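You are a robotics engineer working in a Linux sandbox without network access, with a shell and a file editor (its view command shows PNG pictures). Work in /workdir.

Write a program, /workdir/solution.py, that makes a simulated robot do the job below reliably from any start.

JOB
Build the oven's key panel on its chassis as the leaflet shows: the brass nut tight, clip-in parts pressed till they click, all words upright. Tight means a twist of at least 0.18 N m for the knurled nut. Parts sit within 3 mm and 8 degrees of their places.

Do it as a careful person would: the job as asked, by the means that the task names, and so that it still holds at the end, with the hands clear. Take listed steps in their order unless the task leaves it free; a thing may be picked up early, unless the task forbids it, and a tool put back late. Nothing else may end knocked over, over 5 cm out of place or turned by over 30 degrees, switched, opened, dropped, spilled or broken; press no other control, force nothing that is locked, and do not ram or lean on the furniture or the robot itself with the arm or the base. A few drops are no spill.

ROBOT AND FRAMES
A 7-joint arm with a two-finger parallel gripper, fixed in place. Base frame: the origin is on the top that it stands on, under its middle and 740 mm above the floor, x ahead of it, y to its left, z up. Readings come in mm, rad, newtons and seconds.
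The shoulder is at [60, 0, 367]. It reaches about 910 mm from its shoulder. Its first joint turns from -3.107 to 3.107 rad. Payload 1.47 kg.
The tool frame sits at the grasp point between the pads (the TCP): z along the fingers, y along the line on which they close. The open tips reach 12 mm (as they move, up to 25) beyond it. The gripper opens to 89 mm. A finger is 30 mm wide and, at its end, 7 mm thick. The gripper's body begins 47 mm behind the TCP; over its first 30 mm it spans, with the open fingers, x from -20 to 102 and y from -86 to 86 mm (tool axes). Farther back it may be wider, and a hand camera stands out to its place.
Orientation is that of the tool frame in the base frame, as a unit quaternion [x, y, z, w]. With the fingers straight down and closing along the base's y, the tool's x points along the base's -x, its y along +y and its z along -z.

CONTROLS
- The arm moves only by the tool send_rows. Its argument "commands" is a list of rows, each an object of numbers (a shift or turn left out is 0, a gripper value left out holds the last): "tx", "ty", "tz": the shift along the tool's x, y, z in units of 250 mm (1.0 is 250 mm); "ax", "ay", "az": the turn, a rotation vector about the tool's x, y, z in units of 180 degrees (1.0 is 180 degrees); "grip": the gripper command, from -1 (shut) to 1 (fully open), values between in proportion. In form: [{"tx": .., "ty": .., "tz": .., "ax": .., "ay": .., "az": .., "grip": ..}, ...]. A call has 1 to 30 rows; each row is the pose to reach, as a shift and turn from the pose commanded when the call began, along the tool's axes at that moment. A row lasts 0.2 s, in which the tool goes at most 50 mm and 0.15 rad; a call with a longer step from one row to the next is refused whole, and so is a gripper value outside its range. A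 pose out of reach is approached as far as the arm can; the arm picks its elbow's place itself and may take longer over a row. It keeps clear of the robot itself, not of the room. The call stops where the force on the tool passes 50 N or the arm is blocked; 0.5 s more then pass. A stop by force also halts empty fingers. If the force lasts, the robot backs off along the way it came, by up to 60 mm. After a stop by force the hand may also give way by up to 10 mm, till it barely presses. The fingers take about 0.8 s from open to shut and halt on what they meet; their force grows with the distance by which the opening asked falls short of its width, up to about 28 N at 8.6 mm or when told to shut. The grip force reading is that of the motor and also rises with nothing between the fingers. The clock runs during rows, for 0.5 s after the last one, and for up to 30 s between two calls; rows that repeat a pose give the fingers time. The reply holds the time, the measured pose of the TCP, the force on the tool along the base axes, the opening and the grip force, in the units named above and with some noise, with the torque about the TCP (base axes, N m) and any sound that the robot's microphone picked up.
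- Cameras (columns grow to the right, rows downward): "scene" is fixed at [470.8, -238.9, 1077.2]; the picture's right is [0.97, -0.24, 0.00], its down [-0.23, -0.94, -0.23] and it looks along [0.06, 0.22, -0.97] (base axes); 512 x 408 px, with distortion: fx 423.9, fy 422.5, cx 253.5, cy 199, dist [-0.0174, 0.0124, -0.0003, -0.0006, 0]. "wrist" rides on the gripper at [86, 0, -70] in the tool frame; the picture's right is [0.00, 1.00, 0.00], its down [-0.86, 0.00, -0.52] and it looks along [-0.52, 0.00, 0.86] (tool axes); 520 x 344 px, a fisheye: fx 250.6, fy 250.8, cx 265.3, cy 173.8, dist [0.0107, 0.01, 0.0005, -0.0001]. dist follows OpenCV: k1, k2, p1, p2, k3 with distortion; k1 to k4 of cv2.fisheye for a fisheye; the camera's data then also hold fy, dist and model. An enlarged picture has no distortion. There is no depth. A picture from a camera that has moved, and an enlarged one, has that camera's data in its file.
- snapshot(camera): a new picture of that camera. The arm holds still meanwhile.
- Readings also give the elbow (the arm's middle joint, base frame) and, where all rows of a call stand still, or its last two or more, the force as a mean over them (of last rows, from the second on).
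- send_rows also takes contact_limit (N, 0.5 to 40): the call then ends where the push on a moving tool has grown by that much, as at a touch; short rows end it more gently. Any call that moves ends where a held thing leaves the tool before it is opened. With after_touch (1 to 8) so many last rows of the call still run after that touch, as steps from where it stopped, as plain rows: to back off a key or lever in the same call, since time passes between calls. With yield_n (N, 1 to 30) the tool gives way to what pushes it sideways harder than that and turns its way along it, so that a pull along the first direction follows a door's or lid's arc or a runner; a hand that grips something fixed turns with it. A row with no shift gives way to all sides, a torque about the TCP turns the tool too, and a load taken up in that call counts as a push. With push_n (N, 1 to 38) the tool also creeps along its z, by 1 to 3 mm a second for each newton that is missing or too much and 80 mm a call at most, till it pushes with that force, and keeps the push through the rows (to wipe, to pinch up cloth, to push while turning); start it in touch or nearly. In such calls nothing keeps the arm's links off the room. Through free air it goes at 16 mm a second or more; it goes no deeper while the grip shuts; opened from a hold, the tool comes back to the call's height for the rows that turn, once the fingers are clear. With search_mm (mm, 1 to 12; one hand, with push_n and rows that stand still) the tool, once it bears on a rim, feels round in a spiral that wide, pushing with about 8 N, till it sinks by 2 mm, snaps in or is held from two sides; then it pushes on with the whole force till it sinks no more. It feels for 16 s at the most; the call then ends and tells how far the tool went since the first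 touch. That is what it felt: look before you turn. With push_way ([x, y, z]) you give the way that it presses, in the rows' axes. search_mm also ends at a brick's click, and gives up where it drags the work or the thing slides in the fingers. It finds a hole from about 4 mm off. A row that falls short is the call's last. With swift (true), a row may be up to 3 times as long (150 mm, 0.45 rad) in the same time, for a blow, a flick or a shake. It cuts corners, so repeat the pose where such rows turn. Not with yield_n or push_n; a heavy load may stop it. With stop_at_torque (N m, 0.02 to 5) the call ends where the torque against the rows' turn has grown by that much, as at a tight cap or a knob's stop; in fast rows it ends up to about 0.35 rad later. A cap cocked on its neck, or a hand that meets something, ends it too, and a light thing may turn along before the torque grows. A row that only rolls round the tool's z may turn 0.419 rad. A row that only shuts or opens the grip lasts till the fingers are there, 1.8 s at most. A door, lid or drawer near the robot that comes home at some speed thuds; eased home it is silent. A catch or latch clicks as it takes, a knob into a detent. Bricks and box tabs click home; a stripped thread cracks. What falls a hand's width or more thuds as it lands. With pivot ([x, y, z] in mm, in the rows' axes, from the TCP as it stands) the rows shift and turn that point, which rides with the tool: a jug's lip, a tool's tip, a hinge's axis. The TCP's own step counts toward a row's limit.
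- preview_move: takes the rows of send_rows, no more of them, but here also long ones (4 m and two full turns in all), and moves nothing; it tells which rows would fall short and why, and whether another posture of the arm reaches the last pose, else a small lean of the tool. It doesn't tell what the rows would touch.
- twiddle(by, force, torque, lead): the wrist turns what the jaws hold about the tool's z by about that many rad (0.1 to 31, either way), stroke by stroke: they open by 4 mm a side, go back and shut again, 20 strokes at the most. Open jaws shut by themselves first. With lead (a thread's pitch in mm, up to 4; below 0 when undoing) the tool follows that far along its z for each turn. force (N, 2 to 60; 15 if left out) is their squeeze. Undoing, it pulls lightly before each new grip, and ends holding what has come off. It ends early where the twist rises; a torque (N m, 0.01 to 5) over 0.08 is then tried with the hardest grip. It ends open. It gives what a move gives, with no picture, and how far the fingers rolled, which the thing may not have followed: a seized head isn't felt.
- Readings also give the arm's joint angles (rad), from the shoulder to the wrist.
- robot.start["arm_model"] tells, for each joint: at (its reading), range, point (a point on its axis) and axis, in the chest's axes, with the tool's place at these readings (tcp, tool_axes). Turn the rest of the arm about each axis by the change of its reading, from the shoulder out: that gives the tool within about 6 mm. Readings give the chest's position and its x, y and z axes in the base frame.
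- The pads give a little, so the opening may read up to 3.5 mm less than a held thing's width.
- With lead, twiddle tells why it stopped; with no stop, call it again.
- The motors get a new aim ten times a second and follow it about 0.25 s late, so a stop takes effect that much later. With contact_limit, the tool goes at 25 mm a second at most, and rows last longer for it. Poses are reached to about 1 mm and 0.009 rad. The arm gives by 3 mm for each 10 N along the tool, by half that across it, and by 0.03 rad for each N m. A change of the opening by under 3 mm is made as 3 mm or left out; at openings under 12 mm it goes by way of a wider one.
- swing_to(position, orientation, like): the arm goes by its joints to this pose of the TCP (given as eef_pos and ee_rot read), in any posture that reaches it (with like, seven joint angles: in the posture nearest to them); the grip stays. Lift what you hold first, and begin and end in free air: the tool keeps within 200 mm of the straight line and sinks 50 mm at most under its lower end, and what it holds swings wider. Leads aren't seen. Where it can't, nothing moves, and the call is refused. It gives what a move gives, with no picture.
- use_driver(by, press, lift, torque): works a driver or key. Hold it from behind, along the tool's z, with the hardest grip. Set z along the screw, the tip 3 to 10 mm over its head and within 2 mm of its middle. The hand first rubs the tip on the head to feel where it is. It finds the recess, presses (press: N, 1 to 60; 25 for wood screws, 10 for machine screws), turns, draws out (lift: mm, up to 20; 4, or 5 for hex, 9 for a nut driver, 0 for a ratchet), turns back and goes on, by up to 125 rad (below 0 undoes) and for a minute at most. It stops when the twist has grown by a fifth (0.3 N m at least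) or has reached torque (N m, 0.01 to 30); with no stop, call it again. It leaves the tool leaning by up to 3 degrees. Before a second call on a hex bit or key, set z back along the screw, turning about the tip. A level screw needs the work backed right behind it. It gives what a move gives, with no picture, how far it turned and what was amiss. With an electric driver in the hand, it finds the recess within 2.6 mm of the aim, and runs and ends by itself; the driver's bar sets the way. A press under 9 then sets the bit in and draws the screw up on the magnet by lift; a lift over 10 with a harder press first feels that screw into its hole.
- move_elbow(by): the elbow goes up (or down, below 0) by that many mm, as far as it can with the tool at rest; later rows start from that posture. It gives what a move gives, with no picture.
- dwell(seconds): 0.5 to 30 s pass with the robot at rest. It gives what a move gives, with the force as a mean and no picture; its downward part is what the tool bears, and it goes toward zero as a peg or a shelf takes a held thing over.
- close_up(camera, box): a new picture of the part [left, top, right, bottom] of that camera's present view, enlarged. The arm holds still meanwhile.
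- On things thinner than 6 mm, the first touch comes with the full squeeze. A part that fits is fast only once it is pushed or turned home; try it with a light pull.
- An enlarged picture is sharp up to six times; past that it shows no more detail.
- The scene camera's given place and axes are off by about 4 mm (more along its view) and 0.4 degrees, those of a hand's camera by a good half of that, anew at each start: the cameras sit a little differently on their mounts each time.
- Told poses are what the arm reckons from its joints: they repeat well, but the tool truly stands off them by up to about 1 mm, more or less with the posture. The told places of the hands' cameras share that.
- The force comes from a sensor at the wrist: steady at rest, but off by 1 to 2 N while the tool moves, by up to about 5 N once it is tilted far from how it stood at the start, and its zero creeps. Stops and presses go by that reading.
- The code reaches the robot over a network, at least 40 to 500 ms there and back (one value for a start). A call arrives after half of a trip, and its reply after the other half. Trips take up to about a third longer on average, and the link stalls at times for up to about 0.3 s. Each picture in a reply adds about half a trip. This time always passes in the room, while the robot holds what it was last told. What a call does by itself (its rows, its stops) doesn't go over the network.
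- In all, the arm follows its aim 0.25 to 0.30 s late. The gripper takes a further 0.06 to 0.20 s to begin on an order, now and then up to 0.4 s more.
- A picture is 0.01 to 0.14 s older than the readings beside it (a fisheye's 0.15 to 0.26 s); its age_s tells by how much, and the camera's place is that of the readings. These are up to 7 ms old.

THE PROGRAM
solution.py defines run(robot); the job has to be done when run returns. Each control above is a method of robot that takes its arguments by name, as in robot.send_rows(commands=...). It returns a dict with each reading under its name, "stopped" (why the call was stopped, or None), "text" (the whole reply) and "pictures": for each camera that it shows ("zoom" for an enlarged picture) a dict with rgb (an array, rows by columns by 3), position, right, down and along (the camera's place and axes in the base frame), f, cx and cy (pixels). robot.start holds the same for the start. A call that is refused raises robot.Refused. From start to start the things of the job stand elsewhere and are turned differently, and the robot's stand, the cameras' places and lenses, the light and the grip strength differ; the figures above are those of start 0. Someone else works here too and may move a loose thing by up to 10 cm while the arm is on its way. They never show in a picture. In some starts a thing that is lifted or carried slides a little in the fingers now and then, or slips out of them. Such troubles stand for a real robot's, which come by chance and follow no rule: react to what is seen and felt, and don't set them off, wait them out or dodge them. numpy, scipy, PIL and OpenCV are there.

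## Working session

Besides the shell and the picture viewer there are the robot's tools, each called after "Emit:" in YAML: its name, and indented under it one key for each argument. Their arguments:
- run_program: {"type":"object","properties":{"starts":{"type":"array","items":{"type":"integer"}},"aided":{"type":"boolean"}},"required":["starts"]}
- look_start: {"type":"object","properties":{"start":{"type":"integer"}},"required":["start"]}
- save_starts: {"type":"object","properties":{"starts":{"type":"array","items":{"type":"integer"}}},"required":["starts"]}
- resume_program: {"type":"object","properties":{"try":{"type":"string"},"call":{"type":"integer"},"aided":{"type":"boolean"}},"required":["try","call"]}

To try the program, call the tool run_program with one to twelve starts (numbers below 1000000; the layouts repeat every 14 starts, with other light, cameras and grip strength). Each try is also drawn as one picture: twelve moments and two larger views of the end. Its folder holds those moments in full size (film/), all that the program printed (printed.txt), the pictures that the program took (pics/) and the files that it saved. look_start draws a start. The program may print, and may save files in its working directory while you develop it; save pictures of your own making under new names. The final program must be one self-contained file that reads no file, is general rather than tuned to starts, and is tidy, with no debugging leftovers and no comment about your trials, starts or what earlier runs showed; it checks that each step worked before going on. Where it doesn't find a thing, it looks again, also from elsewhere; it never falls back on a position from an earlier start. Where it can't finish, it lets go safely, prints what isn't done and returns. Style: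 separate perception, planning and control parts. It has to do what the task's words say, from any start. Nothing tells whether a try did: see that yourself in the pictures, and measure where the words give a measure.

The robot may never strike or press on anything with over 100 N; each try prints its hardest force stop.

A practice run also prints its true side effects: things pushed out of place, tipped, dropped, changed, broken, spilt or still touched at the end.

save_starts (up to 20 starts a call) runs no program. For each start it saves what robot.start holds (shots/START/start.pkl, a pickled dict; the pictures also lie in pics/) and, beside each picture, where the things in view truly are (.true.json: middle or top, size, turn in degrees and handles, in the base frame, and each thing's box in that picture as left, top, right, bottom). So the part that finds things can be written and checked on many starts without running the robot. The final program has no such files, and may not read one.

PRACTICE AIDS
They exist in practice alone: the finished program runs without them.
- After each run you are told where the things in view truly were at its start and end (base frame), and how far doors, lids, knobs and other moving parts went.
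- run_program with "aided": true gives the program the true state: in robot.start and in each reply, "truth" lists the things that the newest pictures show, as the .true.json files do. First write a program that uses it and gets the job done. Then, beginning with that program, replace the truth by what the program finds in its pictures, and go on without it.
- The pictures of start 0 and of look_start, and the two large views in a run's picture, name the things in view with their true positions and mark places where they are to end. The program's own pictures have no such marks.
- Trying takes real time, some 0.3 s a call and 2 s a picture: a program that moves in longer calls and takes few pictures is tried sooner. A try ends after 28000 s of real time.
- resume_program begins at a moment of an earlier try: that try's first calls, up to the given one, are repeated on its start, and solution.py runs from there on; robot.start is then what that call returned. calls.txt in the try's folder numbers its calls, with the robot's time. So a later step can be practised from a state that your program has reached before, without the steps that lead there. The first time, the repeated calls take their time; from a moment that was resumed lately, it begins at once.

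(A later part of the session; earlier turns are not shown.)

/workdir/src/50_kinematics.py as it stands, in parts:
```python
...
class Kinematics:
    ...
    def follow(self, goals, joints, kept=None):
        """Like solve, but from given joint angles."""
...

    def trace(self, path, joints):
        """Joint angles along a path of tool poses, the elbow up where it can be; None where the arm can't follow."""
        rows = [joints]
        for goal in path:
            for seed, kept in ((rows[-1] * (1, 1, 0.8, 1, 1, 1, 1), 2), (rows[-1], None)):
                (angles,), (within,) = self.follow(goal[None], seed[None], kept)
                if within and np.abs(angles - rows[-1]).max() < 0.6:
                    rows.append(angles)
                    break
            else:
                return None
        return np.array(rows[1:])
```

```bash
cd /workdir && cat src/72_survey.py src/39_scene.py && cat dev/hooks.py && cat dev/t25.py dev/t44.py dev/t48.py dev/t55.py dev/e14.py
```

```text
class Surveyor:
    """Moves the hand camera about and keeps the scene up to date."""

    # The table is looked over in strips: the camera's x, the hand's pitch in degrees, and the strip's first and last x.
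    STRIPS = ((330, 0, 60, 340), (420, 15, 270, 550), (640, 15, 480, 760), (800, 20, 690, 970))

    def __init__(self, arm, parts):
        self.arm, self.parts = arm, parts
        self.scene = self.planner = None
        self.last_seen = {}    # poses of the parts before they were looked for anew

    @property
    def wanted(self):
        return [part for part in self.parts if not self.scene or part not in self.scene.fitted]

    def travel(self, joints, held=None, hold=None):
        """Swing to joint angles by a way that is clear of all that is known."""
        load = apply(inverse(hold), held.body.skin()) if held else ()
        way = self.planner.route(self.arm.joints, joints, self.arm.opening, self.scene.things(held), load)
        if way is None:
            raise Setback("no clear way was found")
        for stop in way:
            self.arm.swing(stop)

    def approach(self, tool, held=None, hold=None):
        """Swing to the standoff of a tool pose."""
        (joints,), (posture,) = self.planner.reachable([tool])
        if posture < 0:
            raise Setback("the place is out of reach")
        self.travel(joints, held, hold)

    def go(self, tool):
        """Take the empty hand to a pose and let it settle; returns whether it can get there."""
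        joints, within = self.arm.kinematics.solve(tool)
        cramped = self.planner and self.planner.arm_room(joints, self.arm.opening, self.scene.things())[0] < 8
        if not within[0] or cramped:
            return False
        self.travel(joints[0]) if self.planner else self.arm.swing(joints[0])
        self.arm.rest()
        return True

    def find_bench(self):
        """Find the chassis from high above, calibrate the hand camera on it, and find the two sheets behind it."""
        arm = self.arm
        arm.move(shifted(arm.aim, 80 * UP), opening=FULL_OPENING)
        for x, y in ((600, -20), (560, 180), (560, -220), (700, 0)):
            if self.go(arm.camera_at((x, y, 480), 0, 12)):
                overview = arm.look()
                chassis = find_chassis(CHASSIS, overview)
                if chassis.score * chassis.seen > 0.35:
                    break
        else:
            raise Impasse("the chassis was not found")
        edge = table_edge(overview, chassis.pose)
        self.scene = Scene(chassis.pose, table_colour(overview, chassis.pose), edge,
                           [(ROBOT_STAND, np.eye(4)), (WALL, chassis.pose @ flat_pose(0, edge))])
        self.planner = Planner(arm.kinematics, self.scene)
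        results = [self.calibrate()]
        while results[-1][1].score < 0.65 and len(results) < 3:
            results.append(self.calibrate(25 * len(results)))
        arm.correction, fit = max(results, key=lambda result: result[1].score)
        self.scene.chassis = fit.pose
        self.scene.fixtures += self.find_sheets()

    def calibrate(self, turn=0):
        """The hand camera's correction and the fit of the chassis, from close views on several sides of it."""
        chassis, views = self.scene.chassis, []
        for yaw, y in ((90, 50), (150, 0), (0, 90), (-90, -60), (0, -90)):
            if self.go(chassis @ tool_pose((0, y, 90), np.radians(yaw - turn))):
                corners = [(x, np.clip(y + by, -135, 135), 0) for x in (-50, 50) for by in (-70, 70)]
                views.append(self.arm.look(apply(chassis, corners)))
        if len(views) < 2:
            raise Impasse("the chassis can't be seen from close by")
        return fit_mount(CHASSIS, views, levelled(fit_mount(CHASSIS, views, chassis)[1].pose))

    def find_sheets(self):
        """The shape and the pose of each sheet; they are looked at from further places while one is in doubt."""
        chassis, best = self.scene.chassis, {}
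        for x in (100, -60, 230):
            if self.go(self.arm.camera_at(apply(chassis, (x, 60, 425)), np.degrees(yaw_of(chassis)) + 90, 35)):
                view = self.arm.look()
                for sheet in SHEETS:
                    new = find_sheet(sheet, view, chassis)
                    best[sheet[0]] = max(best.get(sheet[0], new), new, key=lambda fit: fit.score)
                if all(fit.score > 0.62 for fit in best.values()):
                    break
        return [(shape, fit.pose) for shape, fit in best.items()]

    def scan(self, region, parts):
        """Sightings of parts that stand in a region (x0, y0, x1, y1) of the table."""
        x0, y0, x1, y1 = region
        view = self.arm.look(np.array([(x, y, 0) for x in (x0, x1) for y in (y0, y1)]))
        covers = [(CHASSIS, self.scene.chassis)] + self.scene.fixtures
        return find_parts(view, parts, self.scene, covers, (x0 - 40, y0 - 40, x1 + 40, y1 + 40))

    def survey(self, asides=(0, 90, -90)):
        """Look the whole table over for the parts that are not fitted; again from the sides while one is in doubt."""
        wanted, y, sightings = self.wanted, self.scene.chassis[1, 3], []
        self.arm.move(opening=FULL_OPENING)
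        for aside in asides:
            for camera_x, pitch, x0, x1 in self.STRIPS:
                if self.go(self.arm.camera_at((camera_x, y + aside, 450), 0, pitch)):
                    sightings += self.scan((x0, y - 270, x1, y + 30), wanted)
                    sightings += self.scan((x0, y - 10, x1, y + 290), wanted)
            found = assign(sightings)
            if all(part in found and found[part].sure for part in wanted):
                break
        self.last_seen.update(self.scene.loose)
        self.scene.loose = {part: sighting.pose for part, sighting in found.items()}
        return found

    def scan_round(self, part, point):
        """A sighting of a part that stands on the table not far from a point, or None."""
        x, y, _ = point
        if not self.go(self.arm.camera_at((np.clip(x + 60, 330, 800), y, 420), 0, 18 if x > 300 else 0)):
            return None
        known = [Sighting(other, place, 0.6, True)
                 for other, place in self.scene.loose.items() if other.body is part.body]
        return assign(known + self.scan((x - 130, y - 130, x + 130, y + 130), [part, *self.scene.loose])).get(part)

    def hunt(self, part, point, reach=60):
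        """A sighting of a part that lies any way round near a point, from views on up to four sides, or None."""
        point, margin, views = np.r_[point[:2], 18.0], 0.3 * max(part.body.size), []
        for side in (-90, 0, 90, 180):
            for pitch, turn in itertools.product((-6, 10, 24, 45), (0, 25, -25)):
                if self.go(self.arm.camera_on(point, 215, side + turn, pitch)):
                    views.append(self.arm.look(point + grid(72 + margin, 12)))
                    break
        if len(views) < 2:
            return None
        sighting = find_fallen(part, views, point, reach + margin, self.scene)
        centre = apply(sighting.pose, part.body.centre)
        off_centre = np.linalg.norm((centre - point)[:2]) > (55 if sighting.quality > 0.7 else 25)
        if reach > 25 and sighting.quality > 0.25 and off_centre:
            return self.hunt(part, centre, 25) or sighting
        return sighting

    def searches(self, part, last, fallen):
        """Ever wider looks for a part: round its last place, all over the table, and on the chassis."""
        standing = lambda sighting: sighting if sighting and sighting.sure else None
        if last is not None:
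            if not fallen:
                yield standing(self.scan_round(part, last[:3, 3]))
            yield self.hunt(part, last[:3, 3])
        seen = self.survey((0, 90)).get(part)
        if seen:
            yield self.hunt(part, seen.pose[:3, 3], 25) if fallen or not seen.sure else seen
        around = [] if last is None else [last[:3, 3] + 100 * heading(turn) for turn in np.arange(6) * np.pi / 3]
        for point in around + [apply(self.scene.chassis, (0, y, 0)) for y in (-85, 0, 85)]:
            yield self.hunt(part, point)

    def look_for(self, part, fallen):
        """Find a part again that is not where it was; returns whether its print was read."""
        last = self.last_seen[part] = self.scene.loose.pop(part, self.last_seen.get(part))
        best = None
        self.arm.move(opening=FULL_OPENING)
        for sighting in self.searches(part, last, fallen):
            best = sighting if sighting and (not best or sighting.quality > best.quality) else best
            if best and best.quality > 0.5:
                break
        if not best or best.quality < 0.33:
            raise Impasse(f"the {part.name} was not found")
        # The nut's two ends look alike: it is taken to lie the way round that it was left.
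        other_way = part.joint == "thread" and last is not None and last[:3, 2] @ best.pose[:3, 2] < -0.5
        self.scene.loose[part] = best.pose @ part.body.flip if other_way else best.pose
        return best.legible


@dataclass
class Scene:
    """What is known of the bench."""
    chassis: np.ndarray
    table: np.ndarray                              # its colour
    edge: float                                    # its front edge, as a y of the chassis' frame
    fixtures: list                                 # (shape, pose) of what is never moved
    loose: dict = field(default_factory=dict)      # poses of the parts on the table
    fitted: list = field(default_factory=list)     # the parts on the chassis

    def things(self, but=None, fixtures=True):
        parts = {**self.loose, **{part: self.seat(part) for part in self.fitted}}
        return ([(CHASSIS, self.chassis)] + self.fixtures * fixtures
                + [(part.body.solid, place) for part, place in parts.items() if part is not but])

    def neighbours(self, part, within):
        """The loose parts that stand near a loose part, the nearest first."""
        points = apply(self.loose[part], part.body.skin())
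        gaps = {other: other.body.solid.gap(apply(inverse(place), points)).min()
                for other, place in self.loose.items() if other is not part}
        return sorted((other for other in gaps if gaps[other] < within), key=gaps.get)

    def from_edge(self, points):
        """How far points lie inside the table's front edge."""
        return apply(inverse(self.chassis), points)[..., 1] - self.edge

    def assembly(self):
        """The chassis and the parts on it as one shape."""
        shape = Shape().add(CHASSIS, (0, 0, 0))
        for part in self.fitted:
            shape.add(part.body.shape, part.seat)
        return shape

    def seat(self, part):
        return self.chassis @ flat_pose(*part.seat, part.turn)

    def over_seat(self, part, place):
        """How far a part at a pose is above its home, if it is over its place and the right way round; else None."""
        body, offset = part.body, inverse(self.seat(part)) @ part.body.tidied(place)
        turn = 0.0 if body.round else wrap(yaw_of(offset), np.pi * (1 + part.worded))
        x, y, z = apply(offset, body.centre) - body.centre
        return z if offset[2, 2] > 0.98 and abs(turn) < 0.12 and np.hypot(x, y) < 2.8 and z > -2.5 else None

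    def in_guides(self, part):
        """Whether a loose part is on its place and needs a push at the most."""
        height = self.over_seat(part, self.loose[part])
        return height is not None and height < (part.body.guided + 0.5 if part.joint == "clip" else 2.0)

    def mark_fitted(self, part):
        del self.loose[part]
        self.fitted.append(part)

# ---- dev hooks ----
import pickle,time,sys,functools
np.set_printoptions(precision=2,suppress=True,linewidth=200)
_tr=open('trace.txt','w')
def say(*a): print(*a,file=_tr,flush=True)
_print=print
def print(*a,**k):
    _print(*a,**k)
    if 'file' not in k: say('!!',*a)
LOG=[]; VERB=[True]; NCALL=[0]; START=[None]; CUR={}
_SKIP=('time','eef_pos','ee_rot','wrist_force','ft_torque','opening','grasp_force','joint angles','elbow','chest position','chest axes',"joints allow a turn about the tool's z of",'mean force','truth')
def _where():
    f=sys._getframe(2); names=[]; part=None
    while f:
        n=f.f_code.co_name
        if n not in('call','_logged','move','look','w','advance','searches','<module>','run','build','fit','_run','<genexpr>','leg') and f.f_globals is globals():
            names.append(n)
            if part is None and isinstance(f.f_locals.get('part'),Part) and n not in('<listcomp>',): part=f.f_locals['part']
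        f=f.f_back
    return '/'.join(names[:2][::-1]),part
_call=Arm.call
def _logged(self,control,**a):
    NCALL[0]+=1; tag,part=_where()
    try: r=_call(self,control,**a)
    except Setback as e:
        say('%3d REFUSED %s %s'%(NCALL[0],tag,e)); raise
    if r.get('pictures'):
        p=list(r['pictures'].values())[0]
        LOG.append(dict(n=NCALL[0],pic=p,tool=self.tool,o=self.opening,truth=r.get('truth'),corr=self.correction.copy(),tag=tag+' '+(part.name if part else '')))
        if 'scene' in CUR and CUR['scene']: s=CUR['scene']; LOG[-1].update(chassis=s.chassis,loose={p.name:T for p,T in s.loose.items()},fitted=[p.name for p in s.fitted],table=s.table,edge=s.edge,fix=[T for _,T in s.fixtures])
        say('%3d %s #%d %s'%(NCALL[0],control,len(LOG)-1,LOG[-1]['tag']))
    elif 'eef_pos' in r:
        extra=[l[:200] for l in r['text'].split('\n') if l.split(':')[0] not in _SKIP and 'changed by as much as was asked' not in l]
        say('%3d %-9s %s t=%.1f p=%s F=%s T=%s o=%.1f g=%.0f %s%s'%(NCALL[0],control,tag,r['time'],r['eef_pos'],r['wrist_force'],r['ft_torque'],r['opening'],r['grasp_force'],'STOP ' if r['stopped'] else '',extra or ''))
    return r
Arm.call=_logged
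def after(owner,name,note):
    f=getattr(owner,name) if owner else globals()[name]
    @functools.wraps(f)
    def w(*a,**k):
        r=f(*a,**k); note(r,*a); return r
    setattr(owner,name,w) if owner else globals().__setitem__(name,w)
def before(owner,name,note):
    f=getattr(owner,name)
    @functools.wraps(f)
    def w(*a,**k):
        note(*a); return f(*a,**k)
    setattr(owner,name,w)
def _caller(): 
    f=sys._getframe(3)
    return f.f_code.co_name,f.f_locals
after(None,'sight_standing',lambda r,kin,view,guess,*a: say('  sight',kin[0].name,'' if r.part is kin[0] else 'IS '+r.part.name,'q %.2f'%r.quality,r.legible,r.pose[:2,3]-guess[:2,3],'%.1f'%np.degrees(wrap(yaw_of(r.pose)-yaw_of(guess))),'at',r.pose[:3,3]))
after(None,'has_slid',lambda r,*a: r and say('  SLID'))
def _refined(r,shape,views,guess,*a):
    name,loc=_caller()
    if name=='line_up': say('  base %.2f %.2f'%(r.score,r.seen),(r.pose@inverse(guess)@loc['seat']-loc['seat'])[:3,3])
    if name in('confirm','is_home'): say('  done %.2f %.2f'%(r.score,r.seen),(r.pose-guess)[:3,3],np.degrees(turn_of(inverse(guess)@r.pose)))
after(None,'refine',_refined)
before(Fitter,'close_on',lambda f,part,g: say('grasp',part.name,'direct',g.direct,'cost %.1f'%g.cost,'open',g.opening,g.joints))
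def _pressed(r,arm,force=None):
    f=CUR.get('fitter')
    if f and f.grasp and 'part' in CUR: say('  >> %s'%('press %d'%force if np.ndim(force)==0 else 'touch'),(arm.tool@inverse(f.grasp.hold))[:3,3]-f.scene.seat(CUR['part'])[:3,3],arm.force,arm.heard)
after(Arm,'press',_pressed); after(Arm,'feel',_pressed)
def _fit(f,part):
    CUR.update(fitter=f,part=part); s=f.scene; k=len(s.fitted)
    pickle.dump(dict(chassis=s.chassis,table=s.table,fix=[T for _,T in s.fixtures],loose={p.name:T for p,T in s.loose.items()},fitted=[p.name for p in s.fitted],corr=f.arm.correction,start=START[0],n=NCALL[0]),open('state%d.pkl'%k,'wb')); say('== state',k,part.name,'call',NCALL[0])
before(Fitter,'fit',_fit)
def _bench(r,sv): CUR['scene']=sv.scene; say('corr',sv.arm.correction[:3,3],np.degrees(turn_of(sv.arm.correction)),'chassis',sv.scene.chassis[:3,3],np.degrees(turn_of(sv.scene.chassis)))
after(Surveyor,'find_bench',_bench)
after(Surveyor,'survey',lambda r,sv,*a: say('survey: missing',[p.name for p in sv.parts if p not in sv.scene.loose and p not in sv.scene.fitted]))
after(Surveyor,'look_for',lambda r,sv,part,*a: say('look_for',part.name,sv.scene.loose[part][:3,3],'up',sv.scene.loose[part][2,:3],r))
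def _hunted(r,part,views,point,reach,scene):
    LOG[-1].update(hunt=dict(part=part.name,n=len(views),point=point,reach=reach,pose=r.pose,q=r.quality))
    say('  hunt',part.name,len(views),'at',point,'q %.2f'%r.quality,r.legible,'centre',apply(r.pose,part.body.centre),'up',r.pose[2,:3])
after(None,'find_fallen',_hunted)
after(Planner,'carry',lambda r,pl,part,g,j,s,goal,*a: _caller()[0] in('rest_spot','far_spot') or say('  carry',None if r is None else (len(r),'%.0f mm'%np.linalg.norm(np.diff(r[:,:2,3],axis=0),axis=1).sum(),'top %.0f'%(r@inverse(g.hold))[:,2,3].max()),j))
def dump():
    for e in LOG:
        p=e['pic']
        if 'rgb' in p: e['pic']=dict({k:v for k,v in p.items() if k!='rgb'},png=cv2.imencode('.png',np.asarray(p['rgb']))[1])
    pickle.dump(LOG,open('log.pkl','wb'))
def restore(robot,path):
    parts=leaflet_steps(); P={p.name:p for p in parts}
    d=pickle.load(open(path,'rb')); now=robot.start; robot.start=d['start']; START[0]=d['start']; arm=Arm(robot); arm.reading=now; arm.aim=arm.tool; arm.correction=d['corr']; NCALL[0]=d['n']
    sv=Surveyor(arm,parts); sv.scene=Scene(d['chassis'],d['table'],-224.0,list(zip([ROBOT_STAND,WALL]+[s[0] for s in SHEETS],d['fix'])),{P[k]:T for k,T in d['loose'].items()},[P[k] for k in d['fitted']]); sv.planner=Planner(arm.kinematics,sv.scene); CUR['scene']=sv.scene
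    return arm,sv,P
_run=run
def run(robot):
    START[0]=dict(robot.start)
    try: experiment(robot) if 'experiment' in globals() else _run(robot)
    finally: dump()
exec(open('/workdir/dev/lib.py').read())
import time
def world(run,k=0):
    parts=leaflet_steps(); P={p.name:p for p in parts}
    d=pickle.load(open('%s/state%d.pkl'%(run,k),'rb')); kin=Kinematics(d['start'])
    fix=d['fix'] if len(d['fix'])==4 else d['fix'][:1]+[d['chassis']@flat_pose(0,-224)]+d['fix'][1:]
    sc=Scene(d['chassis'],d['table'],-224.0,list(zip([ROBOT_STAND,WALL]+[s[0] for s in SHEETS],fix)),{P[k]:T for k,T in d['loose'].items()},[P[k] for k in d['fitted']])
    return parts,sc,kin,Planner(kin,sc)
def do_carry(pl,part,g,goal,msg):
    t=time.time(); start=shifted(g.place,15*UP); j=pl.kinematics.follow((start@g.hold)[None],g.joints[None])[0][0]
    path=pl.carry(part,g,j,start,goal)
    if path is None:
        msg.append('second'); start=backed(start@g.hold,75)@inverse(g.hold); j=pl.kinematics.follow((start@g.hold)[None],g.joints[None])[0][0]
        path=pl.carry(part,g,j,start,goal)
    if path is None: msg.append('NO PATH %.1fs'%(time.time()-t)); return pl.reachable([goal@g.hold])[0][0]
    A=pl.kinematics.trace(path,j)
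    msg.append('%d rows %.0fmm top %.0f q2 %.1f q4 %.1f %.1fs'%(len(path),np.linalg.norm(np.diff(path[:,:2,3],axis=0),axis=1).sum(),(path@inverse(g.hold))[:,2,3].max(),A[-1,2],A[-1,4],time.time()-t))
    return A[-1]
def job(pl,part,j,msg):
    sc=pl.scene
    for _ in range(5):
        t=time.time(); g=pl.grasp(part,j)
        if g is None: msg.append('NO GRASP'); return j
        msg.append('| %s c%.1f p%.0f %.1fs'%('D' if g.direct else 'I',g.cost,np.degrees(np.arcsin(g.tool[2,0])),time.time()-t)); sc.loose.pop(part)
        if g.direct: return do_carry(pl,part,g,shifted(sc.seat(part),(part.body.entry+9)*UP),msg)
        t=time.time(); st=shifted(g.place,15*UP); spot=pl.rest_spot(part,g,pl.kinematics.follow((st@g.hold)[None],g.joints[None])[0][0],st,[])
        if spot is None: msg.append('NO SPOT'); return j
        msg.append('spot %.1fs p%.0f'%(time.time()-t,np.degrees(np.arcsin((g.landing[0]@g.hold)[2,0]))))
        j=do_carry(pl,part,g,shifted(spot@g.landing[0],30*UP),msg); sc.loose[part]=spot@g.landing[1]
    msg.append('LOOP'); return j
if __name__=='__main__':
  for run in sorted(glob.glob('/workdir/runs/'+sys.argv[1])):
    parts,sc,kin,pl=world(run); j=kin.solve(tool_pose((500,0,250),0))[0][0]; print(run[-7:])
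    for part in parts:
        if part not in sc.loose: continue
        msg=[]; at=sc.loose[part][:2,3].round(); j=job(pl,part,j,msg); sc.loose.pop(part,None); sc.fitted.append(part)
        s=' '.join(msg)
        if len(sys.argv)>2 or 'NO' in s or 'LOOP' in s or 'second' in s: print('  ',part.name,at,s,flush=True)
exec(open('/workdir/dev/t25.py').read().split("if __name__")[0])
import multiprocessing as mp
runs=sorted(glob.glob('/workdir/runs/023_start*'))
def one(seed):
    rng=np.random.default_rng(seed); run=runs[seed%len(runs)]; k=int(rng.choice([0,3,4,6,7,8,9,11,13,14,15,16,17,18])); k=10 if k==3 else k
    parts,sc,kin,pl=world(run,k); part=parts[k]; sc.loose.pop(part,None); body=part.body
    while True:
        turn=[(np.pi/2,0,0),(-np.pi/2,0,0),(0,np.pi/2,0),(np.pi,0,0)][rng.integers(4)]
        if body.size[0]>40 : turn=(np.pi,0,0)
        xy=apply(sc.chassis,(rng.uniform(-200,260),rng.uniform(-170,130),0))*(1,1,0)
        place=shifted(body.on_face(body.on_ground(flat_pose(0,0,0,rng.uniform(0,6.3))@pose(turn=turn))),xy)
        if clearance(sc.things(part),apply(place,body.skin())[None],0.0,floor=False)[0]>8 and np.linalg.norm(xy[:2]-(60,0))<720: break
    sc.loose[part]=place; msg=[]; t=time.time(); job(pl,part,kin.solve(tool_pose((500,0,250),0))[0][0],msg)
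    return '%d %s %s %s up %s %.0fs '%(seed,run[-2:],part.name,xy[:2].round(),place[2,:3].round(),time.time()-t)+' '.join(msg)
if __name__=='__main__':
    with mp.Pool(2) as P:
        for s in P.imap(one,eval(sys.argv[1])): print(s,flush=True)
import sys
A=sys.argv[1:]; sys.argv=sys.argv[:1]; __name__='x'
exec(open('/workdir/dev/t25.py').read())
RUNS=sorted(glob.glob('/workdir/runs/025_*'))
LEFT=('beeper','board','spring','frame','cover','OPEN')
def layout(seed):
    rng=np.random.default_rng(seed); parts,sc,kin,pl=world(RUNS[seed%len(RUNS)]); flip=seed%5==4
    C=flat_pose(rng.choice([450,500,550]),rng.choice([-13,37,87,137] if flip else [13,63,113,13,63,113,-87,-187]),24,np.pi*flip); M=C@inverse(levelled(sc.chassis))
    sc.chassis=C; sc.fixtures=sc.fixtures[:1]+[(s,M@T) for s,T in sc.fixtures[1:]]; sc.loose={}
    if flip: sc.fixtures[3]=(sc.fixtures[3][0],C@flat_pose(272,273,-24)@SHEET_LEAN)
    for p in sorted(parts,key=lambda p:-p.body.size[0]*p.body.size[1]):
        for k in range(5000):
            side=(-1 if any(n in p.name for n in LEFT) else 1)*(1 if rng.random()<0.8 else -1)
            x=side*(75+315*rng.random()**1.1); y=rng.uniform(-205,230)
            T=flat_pose(*apply(C,(x,y,0))[:2],0,rng.uniform(-np.pi,np.pi)); pts=apply(T,p.body.skin())
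            if np.hypot(T[0,3]-60,T[1,3])>836 or sc.from_edge(pts).min()<8 or (pts[:,0].min()<119 and -160<T[1,3]<250): continue
            if CHASSIS.gap(apply(inverse(C),pts)).min()<0.5 or min(s.gap(apply(inverse(U),pts)).min() for s,U in sc.fixtures[1:])<30: continue
            if any(o.body.solid.gap(apply(inverse(U),pts)).min()<20 for o,U in sc.loose.items()): continue
            sc.loose[p]=T; break
    return parts,sc,kin,pl
def describe(sc,p,T):
    pts=apply(T,p.body.skin())
    return '%s at %s r %.0f yaw %.0f (to radial %.0f) chassis %.0f sheets %.0f stand %.0f'%(p.name,T[:2,3].round(),np.hypot(T[0,3]-60,T[1,3]),np.degrees(yaw_of(T)),np.degrees(wrap(yaw_of(T)-np.arctan2(T[1,3],T[0,3]-60),np.pi)),CHASSIS.gap(apply(inverse(sc.chassis),pts)).min(),min(s.gap(apply(inverse(U),pts)).min() for s,U in sc.fixtures[1:]),ROBOT_STAND.gap(pts).min())
if A:
  for seed in eval(A[0]):
    parts,sc,kin,pl=layout(seed); j=kin.solve(tool_pose((500,0,250),0))[0][0]; out=[]
    for part in parts:
        T=sc.loose[part]; t=time.time(); g=pl.grasp(part,j); t=time.time()-t
        if g is None:
            keep=dict(sc.loose); how='FAIL'
            for o in sc.neighbours(part,35): del sc.loose[o]
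            for spare in (0.8,0.15,-0.5):
                if pl.grasp(part,j,(),spare): how='room %.2f'%spare; break
            sc.loose=keep; out.append('%s %s %.0fs'%(how,describe(sc,part,T),t))
        elif len(A)>1:
            msg=[]; job(pl,part,j,msg); s=' '.join(msg)
            if 'NO' in s or 'LOOP' in s: out.append(describe(sc,part,T)+s)
        sc.loose.pop(part,None); sc.fitted.append(part)
    print(seed,'flip' if sc.chassis[0,0]<0 else '',sc.chassis[:2,3],*['\n     '+o for o in out],flush=True)
import sys; sys.argv=['x','q']
exec(open('/workdir/dev/t54.py').read())
rows=np.load('/tmp/rows.npy'); rows=rows[np.abs(rows[:,0])<0.035]; e=rows[:,0]; J=rows[:,2:9]; N=rows[:,9:]
for name,X in (('j3',(N*J)[:,[2]]),('all',N*J),('all+c',np.c_[N*J,N]),('135',(N*J)[:,[0,2,4]])):
    c=np.linalg.lstsq(X,e,rcond=None)[0]; print(name,(c*100),'std %.4f -> %.4f'%(e.std(),(e-X@c).std()))
def tr(kin,path,j,decay):
    for g in path: j=kin.follow(g[None],(j*(1,1,decay,1,1,1,1))[None])[0][0]
    return j
for decay in (1,0.99,0.98,0.97,0.95):
    out=[]
    for kin,d in SETS:
        k,j1,ok=d['rec'][-1]
        if not ok: continue
        j=tr(kin,d['path'][:k],d['rec'][0][1],decay); c=kin.forward(np.array([j,j1]))[1]
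        out.append((np.linalg.norm(c[0,3]-c[1,3]),np.linalg.norm(c[0,5]-c[1,5]),abs(j[6]-j1[6]),d['chunk']))
    out=np.array(out); print(decay,len(out),np.percentile(out[:,0],[50,75,90,97,100]),np.percentile(out[:,1],[50,90,100]),np.percentile(out[:,2],[50,90,97,100]), np.percentile(out[out[:,3]==30,0],[50,90,100]))
out=[]
for kin,d in SETS:
    k,j1,ok=d['rec'][-1]; A=kin.trace(d['path'][:k],d['rec'][0][1])
    if not ok: print('stop',np.degrees(d['pitch']).round(),k,len(d['path']),j1,tr(kin,d['path'][:k],d['rec'][0][1],1))
    elif A is not None: c=kin.forward(np.array([A[-1],j1]))[1]; out.append(np.linalg.norm(c[0,3]-c[1,3]))
print('old',np.percentile(out,[50,75,90,97,100]))

FORCE=[None]; SPOT=[None]
_grasps=Planner.grasps; _rest=Planner.rest_spot
def _forced(self,part,place):
    for g in _grasps(self,part,place):
        if FORCE[0] is None or sys._getframe(1).f_code.co_name!='grasp' or FORCE[0](g): yield g
Planner.grasps=_forced
Planner.rest_spot=lambda self,*a: SPOT[0] if SPOT[0] is not None else _rest(self,*a)
twist_of=lambda g: abs(np.degrees(wrap(np.arctan2(g.hold[1,1],g.hold[0,1]),np.pi/2)))
pitch_of=lambda g: np.degrees(np.arcsin(g.hold[2,0]))
before(Fitter,'close_on',lambda f,part,g: say('  twist %.0f pitch %.0f'%(twist_of(g),pitch_of(g)),g.widths,'at',g.place[:3,3]))
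def forced_take(f,part,tests):
    for test in tests:
        FORCE[0]=test
        if f.planner.grasp(part,f.arm.joints) is None: continue
        for _ in range(3):
            if f.take(part): FORCE[0]=None; return True
    FORCE[0]=None
def far_spot(f,part,rng):
    sc,g=f.scene,f.grasp; base=f.arm.kinematics.points[0]*(1,1,0); off=np.radians(rng.choice([0,12,-12,20,-20,28,-28])); n=0
    for r in (838,832,826,818):
        for az in sorted(np.arange(-0.4,0.4,0.03),key=abs):
            spot=flat_pose(*(base+r*heading(az)),az+off-yaw_of(g.hold))
            if sc.from_edge(spot[:3,3])<70 or clearance(sc.things(part),apply(spot,part.body.skin())[None],0.0,50.0,floor=False)[0]<20: continue
            if f.planner.reachable([shifted(spot@g.hold,-3*UP)])[1][0]<0 or f.planner.hand_room(spot@g.hold,g.parting,sc.things(part))<3: continue
            n+=1
            if n<4 and f.planner.carry(part,g,f.arm.joints,f.arm.aim@inverse(g.hold),shifted(spot,30*UP),1) is None: continue
            say('FAR',part.name,r,az,np.degrees(off)); return spot
def experiment(robot):
    arm=Arm(robot); sv=Surveyor(arm,leaflet_steps()); sv.find_bench(); sv.survey()
    rng=np.random.default_rng(int(abs(sv.scene.chassis[0,3]*1000))%9973)
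    for part in sv.wanted:
        f=Fitter(arm,sv); CUR.update(fitter=f,part=part); b=part.body; say('== trial',part.name)
        try:
            if part.name not in('white cap','purple cap','orange cap','yellow cap','right spring','STOP key'):
                tests=[lambda g:abs(pitch_of(g)-45)<1 and twist_of(g)<1 and g.widths[0]==g.widths[1]]
                if b.web and rng.random()<0.7: tests=[lambda g:g.widths[0]==b.web[0] and pitch_of(g)<55]+tests
                if forced_take(f,part,tests):
                    SPOT[0]=far_spot(f,part,rng); f.set_down(part)
        except Setback as e:
            say('!! TRIAL',part.name,e)
            if f.grasp and not f.holds(): f.release(part,arm.tool@inverse(f.grasp.hold),'fallen')
            f.withdraw(part)
        FORCE[0]=SPOT[0]=None; f.failed=[]
        try: f.fit(part)
        except Impasse as e:
            print('IMPASSE',e); f.grasp=None; f.withdraw(part); sv.parts=[p for p in sv.parts if p is not part]
    arm.move(shifted(arm.aim,100*UP))
```

```bash
cd /workdir && export OMP_NUM_THREADS=1 && cp -r src /tmp/src_before_trace && python3 - <<'E'
exec(open('dev/ed.py').read())
s=open('src/50_kinematics.py').read()
a=s.index('    def trace(self')
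s=s[:a]+'''    def trace(self, path, joints):
        """Joint angles along a path of tool poses, each step with the least motion; None where the arm can't follow."""
        rows = [joints]
        for goal in path:
            (angles,), (within,) = self.follow(goal[None], rows[-1][None])
            if not within or np.abs(angles - rows[-1]).max() > 0.6:
                return None
            rows.append(angles)
        return np.array(rows[1:])
'''
open('src/50_kinematics.py','w').write(s)
E
cat dev/lib.py; ./mk.sh; (time python3 dev/t25.py '025_start8[2-5]') > /tmp/a.txt 2>&1 & (cd /workdir; time python3 dev/t25.py '028_*' > /tmp/b.txt 2>&1) ; wait; cat /tmp/a.txt /tmp/b.txt; ls runs
```

```text
import glob,pickle,sys
for f in sorted(glob.glob('/workdir/src/*.py')): exec(compile(open(f).read(),f,'exec'))
np.set_printoptions(precision=2,suppress=True,linewidth=170)
sys.path.insert(0,'/workdir')
from mont import mont
def load(run):
    L=pickle.load(open((glob.glob('/workdir/runs/%s/log.pkl'%run)+glob.glob('/workdir/runs/%s*/log.pkl'%run))[0],'rb'))
    for e in L:
        if 'png' in e['pic']: e['pic']['rgb']=cv2.imdecode(e['pic'].pop('png'),1)
    return L
def draw(view,edges,in_cam,scale=1,trust=None,im=None):
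    if im is None: im=cv2.resize(view.rgb[:,:,::-1].astype('u1'),None,fx=scale,fy=scale,interpolation=cv2.INTER_CUBIC)
    m,s,n=view.edge_pixels(edges,in_cam)
    for k,(a,b) in enumerate(zip(m-s*.6,m+s*.6)):
        if np.abs(a).max()>5000: continue
        c=(0,255,0) if edges.outline[k] else (255,255,0)
        if trust is not None and trust[k]<0.3: c=(0,0,255)
        cv2.line(im,tuple(int(x) for x in ((a+.5)*scale-.5)*16),tuple(int(x) for x in ((b+.5)*scale-.5)*16),c,1,cv2.LINE_AA,4)
    return im
def bundle(views,build,x0,sig,incam,rounds=((14,8),(10,4),(6,2),(4,1.2),(3,1.0),(3,1.0)),hide=None):
    """x: dict of params. build(x)->Shape; incam(x,i)->pose of shape in camera i"""
    keys=list(x0); v0=np.array([x0[k] for k in keys],float); v=v0.copy(); sg=np.array([sig.get(k,sig.get('*')) for k in keys])
    D=lambda v: dict(zip(keys,v))
    for reach,spread in rounds:
        x=D(v); sh=build(x); ms=[]
        for i,vw in enumerate(views):
            T=incam(x,i); e=sh.seen_from(inverse(T)[:3,3],cull=False); keep=(e.weight>0)&vw.shows(vw.pixels(apply(T,e.points)))
            if hide is not None: keep&=~hide(i,apply(T,e.points))
            ms.append((Matches(vw,e.pick(keep),T,reach),keep))
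        def miss(x,sh,only=None):
            out=[]
            for i,(m,keep) in enumerate(ms):
                T=incam(x,i)
                out.append(m.misses(T,None if sh is None else sh.seen_from(inverse(T)[:3,3],cull=False).points[keep]))
            return np.concatenate(out)
        r0=miss(x,None); J=np.zeros((len(r0),len(v)))
        for j,k in enumerate(keys):
            d=v.copy(); d[j]+=1e-3; x1=D(d)
            J[:,j]=(miss(x1,build(x1) if not k.startswith('_') else None)-r0)/1e-3
        dv=np.zeros(len(v)); off=np.concatenate([m.offset for m,_ in ms]); st=np.concatenate([m.strength for m,_ in ms]); wt=np.concatenate([m.edges.weight for m,_ in ms])
        for it in range(8):
            gap=off-(r0+J@dv)[:,None]; clear=st**2/(st**2+.15**2); close=1/(1+(gap/spread)**2)**2
            b=np.argmax(np.sqrt(st)*clear*close,1)[:,None]; tk=lambda a:np.take_along_axis(a,b,1)[:,0]
            w=tk(clear*close)*wt/0.5**2
            H=J.T@(J*w[:,None])+np.diag(1/sg**2); dv=np.linalg.solve(H,J.T@(w*(tk(off)-r0))-(v-v0)/sg**2)
        v=v+dv; g=tk(off)-r0-J@dv
        print('reach',reach,'rms %.2f'%np.sqrt((w*g**2).sum()/w.sum()),'inl %.2f'%((w*.25).sum()/wt.sum()))
    return D(v),dict(zip(keys,np.sqrt(np.diag(np.linalg.inv(H)))))
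start82
   beeper [151.  31.] | I c17.1 p53 7.2s spot 6.7s p53 second NO PATH 2.5s | D c0.5 p0 0.2s 17 rows 117mm top 40 q2 0.3 q4 -0.4 0.1s
start83
start84
start85
   switch board [186. 197.] | I c14.8 p-20 1.0s spot 3.1s p-20 second 9 rows 107mm top 85 q2 -0.1 q4 0.2 0.5s | D c0.2 p0 0.2s 11 rows 181mm top 40 q2 -0.1 q4 0.2 0.1s

real	1m7.149s
user	1m6.681s
sys	0m0.113s
start24
start38
002_start1
003_start0
004_start0
005_start4
006_start4
007_start9
008_start13
009_start4
010_start3
011_start14
011_start15
011_start16
011_start18
011_start19
011_start20
011_start21
011_start22
011_start23
011_start25
011_start26
011_start27
012_start14
013_start14
014_start15
014_start16
014_start18
014_start20
014_start26
014_start27
015_start18
016_start18
017_start28
017_start29
017_start31
017_start33
017_start35
017_start36
018_start42
018_start43
018_start44
018_start45
018_start46
018_start47
018_start48
018_start49
018_start50
018_start51
018_start53
018_start54
019_start43
019_start47
019_start49
019_start50
020_start42
020_start44
020_start45
020_start48
020_start51
020_start53
021_start42
021_start44
021_start45
021_start46
021_start48
021_start51
021_start53
021_start54
022_start43
022_start45
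022_start46
022_start47
022_start49
022_start50
022_start53
022_start55
023_start56
023_start57
023_start58
023_start59
023_start60
023_start61
023_start62
023_start63
023_start64
023_start65
023_start67
023_start68
024_start69
024_start70
024_start71
024_start72
024_start73
024_start74
024_start75
024_start76
024_start77
024_start78
024_start79
024_start81
025_start75
025_start82
025_start83
025_start84
025_start85
025_start86
025_start87
025_start88
025_start89
025_start90
025_start91
025_start92
026_start94
028_start24
028_start38
029_start1
029_start13
029_start3
029_start4
029_start52
029_start9
030_start1
030_start14
030_start24
030_start25
030_start3
031_start1
031_start3
031_start9
real	0m26.382s
user	0m25.756s
sys	0m0.116s
```

```bash
cd /workdir && export OMP_NUM_THREADS=1 && time python3 dev/t44.py 'range(0,24)' 2>&1 | cut -c1-330
```

```text
0 56 STOP key [770.  26.] up [-0.  1.  0.] 19s | I c6.8 p-20 0.8s spot 13.6s p62 second NO PATH 4.5s | D c1.4 p-0 0.2s 14 rows 202mm top 50 q2 -0.1 q4 0.1 0.1s
1 57 blue cap [503. -49.] up [-0. -1.  0.] 4s | I c11.5 p-5 3.3s spot 0.3s p62 21 rows 59mm top 37 q2 1.1 q4 -0.6 0.1s | D c0.8 p-0 0.1s 29 rows 262mm top 51 q2 -0.6 q4 0.5 0.1s
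2 58 STOP key [635. -50.] up [ 0. -1.  0.] 2s | I c6.1 p-20 0.8s spot 0.4s p62 18 rows 49mm top 38 q2 0.7 q4 0.4 0.1s | D c1.1 p0 0.2s 11 rows 183mm top 50 q2 0.0 q4 -0.0 0.1s
3 59 STOP key [690.  29.] up [-1. -0.  0.] 2s | I c4.8 p-25 1.0s spot 0.4s p62 23 rows 62mm top 46 q2 -0.8 q4 -0.5 0.1s | D c0.5 p0 0.2s 14 rows 235mm top 50 q2 0.2 q4 -0.3 0.1s
4 60 START key [701.   6.] up [-1. -0. -0.] 2s | I c5.6 p-15 1.3s spot 0.8s p62 30 rows 98mm top 46 q2 1.1 q4 -0.4 0.1s | D c0.6 p0 0.2s 18 rows 197mm top 40 q2 -0.3 q4 0.4 0.1s
5 61 black cap [621.  -2.] up [-0.  0. -1.] 3s | I c30.5 p-20 0.8s spot 0.9s p62 14 rows 42mm top 49 q2 -0.8 q4 -0.3 0.1s | I c5.5 p-20 0.8s spot 0.3s p62 14 rows 48mm top 40 q2 -0.8 q4 -0.3 0.1s | D c1.7 p0 0.1s 15 rows 138mm top 60 q2 0.3 q4 -0.3 0.1s
6 62 blue cap [591. 144.] up [-0. -1.  0.] 4s | I c19.5 p30 2.7s spot 0.5s p-26 23 rows 65mm top 37 q2 -0.6 q4 1.0 0.3s | D c0.5 p-0 0.2s 12 rows 151mm top 51 q2 -0.1 q4 0.1 0.1s
7 63 timer knob [713. 126.] up [1. 0. 0.] 3s | I c5.4 p-20 2.5s spot 0.4s p62 15 rows 89mm top 48 q2 0.8 q4 0.3 0.1s | D c0.5 p-0 0.2s 17 rows 178mm top 61 q2 -0.3 q4 0.3 0.1s
8 64 START key [399.  37.] up [ 0. -0. -1.] 4s | I c29.2 p-25 0.9s spot 1.7s p62 38 rows 68mm top 53 q2 0.2 q4 2.2 0.2s | I c5.2 p-25 1.0s spot 0.3s p62 15 rows 50mm top 46 q2 -0.7 q4 -0.3 0.1s | D c1.9 p-0 0.2s 20 rows 157mm top 40 q2 -0.3 q4 0.3 0.1s
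9 65 display cover [363.  74.] up [-0.  0. -1.] 11s | I c29.0 p-25 1.1s spot 3.1s p62 26 rows 165mm top 60 q2 0.9 q4 -0.1 0.1s | I c4.7 p-20 1.4s spot 4.8s p62 14 rows 34mm top 52 q2 0.7 q4 0.2 0.1s | D c1.1 p0 0.2s 15 rows 230mm top 50 q2 -0.2 q4 0.2 0.1s
10 67 START key [ 312. -150.] up [-0.  0. -1.] 4s | I c29.2 p-25 0.9s spot 1.2s p62 32 rows 142mm top 53 q2 1.1 q4 -0.5 0.2s | I c5.3 p-20 1.1s spot 0.3s p62 14 rows 49mm top 46 q2 0.6 q4 0.2 0.1s | D c1.8 p0 0.2s 25 rows 162mm top 40 q2 0.4 q4 -0.5 0.1s
11 68 orange cap [726. -36.] up [ 0. -1.  0.] 2s | I c12.9 p40 1.8s spot 0.3s p-26 17 rows 59mm top 37 q2 0.7 q4 -0.2 0.1s | D c1.9 p-0 0.2s 14 rows 262mm top 60 q2 -0.0 q4 0.0 0.1s
12 56 purple cap [456.  45.] up [-1.  0. -0.] 5s | I c10.1 p-20 4.0s spot 0.3s p38 15 rows 50mm top 40 q2 0.9 q4 -0.1 0.1s | D c2.0 p0 0.1s 15 rows 124mm top 60 q2 -0.3 q4 0.3 0.1s
13 57 OPEN key [643. 187.] up [-0.  0. -1.] 4s | I c29.4 p-25 1.0s spot 1.3s p62 15 rows 42mm top 63 q2 0.9 q4 0.3 0.1s | I c4.3 p-25 1.2s spot 0.4s p62 15 rows 64mm top 58 q2 0.8 q4 0.3 0.1s | D c2.0 p-0 0.2s 19 rows 271mm top 50 q2 0.3 q4 -0.3 0.1s
14 58 left spring [597. 114.] up [ 0. -0.  1.] 0s | D c0.3 p0 0.3s 16 rows 237mm top 45 q2 -0.2 q4 0.2 0.1s
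15 59 timer knob [625.  48.] up [ 1.  0. -0.] 4s | I c5.2 p-20 2.8s spot 0.4s p62 22 rows 37mm top 48 q2 1.0 q4 -0.2 0.1s | D c0.6 p-0 0.3s 13 rows 170mm top 61 q2 -0.2 q4 0.2 0.1s
16 60 yellow cap [310. 105.] up [0. 1. 0.] 26s | I c9.3 p-15 0.9s spot 19.6s p62 second NO PATH 5.6s | D c1.9 p-0 0.2s 25 rows 163mm top 60 q2 0.5 q4 -0.6 0.1s
17 61 START key [323.  11.] up [-0.  0. -1.] 4s | I c29.5 p-25 1.0s spot 1.2s p62 19 rows 259mm top 83 q2 -0.4 q4 -0.8 0.1s | I c5.0 p-25 1.1s spot 0.4s p62 15 rows 43mm top 46 q2 -0.8 q4 -0.3 0.1s | D c0.6 p0 0.2s 16 rows 155mm top 40 q2 0.3 q4 -0.3 0.1s
18 62 OPEN key [630.  26.] up [ 0.  0. -1.] 4s | I c29.6 p-25 1.1s spot 1.3s p62 19 rows 38mm top 52 q2 -0.8 q4 -0.1 0.1s | I c4.7 p-25 1.1s spot 0.4s p62 15 rows 38mm top 43 q2 -0.7 q4 -0.2 0.1s | D c1.1 p0 0.2s 9 rows 137mm top 50 q2 -0.0 q4 0.0 0.1s
19 63 purple cap [726. -25.] up [-0. -1. -0.] 1s | I c7.1 p-15 0.8s spot 0.3s p62 18 rows 78mm top 37 q2 0.6 q4 0.5 0.1s | D c2.4 p0 0.2s 12 rows 205mm top 60 q2 0.0 q4 -0.0 0.1s
20 64 OPEN key [383. -77.] up [ 0.  0. -1.] 4s | I c29.1 p-25 1.0s spot 1.3s p62 26 rows 54mm top 63 q2 0.9 q4 -0.2 0.1s | I c4.6 p-25 1.2s spot 0.4s p62 15 rows 53mm top 58 q2 0.4 q4 0.5 0.1s | D c2.0 p-0 0.2s 20 rows 144mm top 50 q2 0.3 q4 -0.4 0.1s
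21 65 key frame [701. 125.] up [-0.  0. -1.] 13s | I c34.8 p-25 1.4s spot 9.0s p62 17 rows 297mm top 92 q2 0.6 q4 0.1 0.1s | I c4.6 p-20 1.7s spot 0.4s p62 18 rows 67mm top 74 q2 0.2 q4 0.7 0.1s | D c0.6 p-0 0.2s 24 rows 178mm top 45 q2 -0.5 q4 0.5 0.2s
22 67 START key [ 341. -330.] up [-0. -1.  0.] 2s | I c6.1 p-15 1.0s spot 0.4s p62 21 rows 56mm top 38 q2 1.0 q4 -0.4 0.1s | D c1.0 p0 0.2s 16 rows 171mm top 40 q2 0.2 q4 -0.3 0.1s
23 68 beeper [595. -18.] up [ 1. -0. -0.] 3s | I c9.1 p-5 2.0s spot 0.3s p62 16 rows 50mm top 37 q2 0.9 q4 0.1 0.1s | D c0.6 p-0 0.2s 25 rows 208mm top 60 q2 -0.5 q4 0.6 0.1s
real	1m7.454s
user	2m12.239s
sys	0m0.530s
```

```bash
cd /workdir && export OMP_NUM_THREADS=1 && (python3 dev/t48.py 'range(0,5)' j > /tmp/a.txt 2>&1 & python3 dev/t48.py 'range(5,10)' j > /tmp/b.txt 2>&1; wait); cat /tmp/a.txt /tmp/b.txt | cut -c1-330
```

```text
0  [550. 113.]
1  [500.  63.]
2  [550. 113.]
3  [550.  13.]
4 flip [550. 137.]
5  [550. -87.]
6  [500.  63.] 
     OPEN key at [146.  15.] r 88 yaw -68 (to radial -78) chassis 261 sheets 294 stand 14| I c21.2 p53 3.6s spot 18.4s p53 second NO PATH 8.6s | D c1.4 p0 0.2s 10 rows 144mm top 50 q2 -0.1 q4 0.1 0.1s
7  [550. 113.]
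8  [550. 113.]
9 flip [500. 137.] 
     FAIL switch board at [886. -87.] r 830 yaw 138 (to radial -36) chassis 284 sheets 55 stand 704 1s
```

```bash
cd /workdir && grep -n "ROBOT_STAND\|^WALL\|^SHEET" -A3 src/20_product.py | head -60; grep -n "leant" runs/030*/printed.txt runs/030*/trace.txt runs/031*/trace.txt | cut -c1-420 | head
```

```text
222:SHEET_LEAN = pose(turn=(np.radians(60), 0, 0))
223-# Each sheet's shape, and where it may stand: a middle in the chassis' frame, a distance and an angle.
224:SHEETS = [(leaflet_shape(), (0, 230), 200, 20), (card_shape(), (350, 230), 210, 50)]
225:ROBOT_STAND = (Shape().block((400, 346), 68, 102, (-59, 43)).block((320, 230), 0, 70, (-50, 10))
226-               .post(72, 100, 440, (60, 0)).post(30, 100, 1000, (-105, 170)))
227:WALL = Shape().block((2400, 100), -30, 1200, (0, 740))    # behind the table; its origin is on the table's front edge
228-
229-
230-def leaflet_steps():
runs/030_start24/trace.txt:496:325 send_rows set_down/carry t=821.4 p=[810.5, 11.5, 86.9] F=[-1.0, 1.2, -0.2] T=[-0.14, -0.09, -0.16] o=84.0 g=28 STOP ['the forearm leant on something, up to 51 N', 'hardest press of base, trunk or arm so far: 55 N', 'stops so far: 1', 'stopped in row 10: the arm was blocked (forearm on something outside); the commanded pose is now the measured one']
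runs/030_start24/trace.txt:499:327 send_rows set_down/carry t=827.2 p=[665.6, 63.4, 59.3] F=[-0.8, 1.2, -0.2] T=[-0.15, -0.07, -0.14] o=84.0 g=28 ['the forearm leant on something, up to 27 N', 'hardest press of base, trunk or arm so far: 55 N', 'stops so far: 1']
runs/030_start24/trace.txt:500:328 send_rows set_down/feel t=831.4 p=[665.6, 63.4, 29.8] F=[-1.1, 0.7, 1.4] T=[-0.15, -0.07, -0.13] o=84.0 g=27 STOP ['the forearm leant on something, up to 7 N', 'hardest press of base, trunk or arm so far: 55 N', 'stops so far: 1']
runs/030_start25/trace.txt:263:185 send_rows set_down/carry t=410.5 p=[358.6, -141.2, 63.5] F=[-0.7, -0.7, 0.3] T=[0.07, -0.09, 0.03] o=11.2 g=28 STOP ['the upper arm leant on something, up to 61 N', 'hardest press of base, trunk or arm so far: 60 N', 'stops so far: 1', 'stopped in row 10: the arm was blocked (upper arm on something outside); the commanded pose is now the measured one']
runs/030_start25/trace.txt:266:187 send_rows set_down/carry t=420.5 p=[881.3, -133.4, 60.4] F=[-0.4, 0.2, 0.4] T=[0.01, -0.01, -0.02] o=11.2 g=28 ['the upper arm leant on something, up to 44 N', 'hardest press of base, trunk or arm so far: 60 N', 'stops so far: 1']
```

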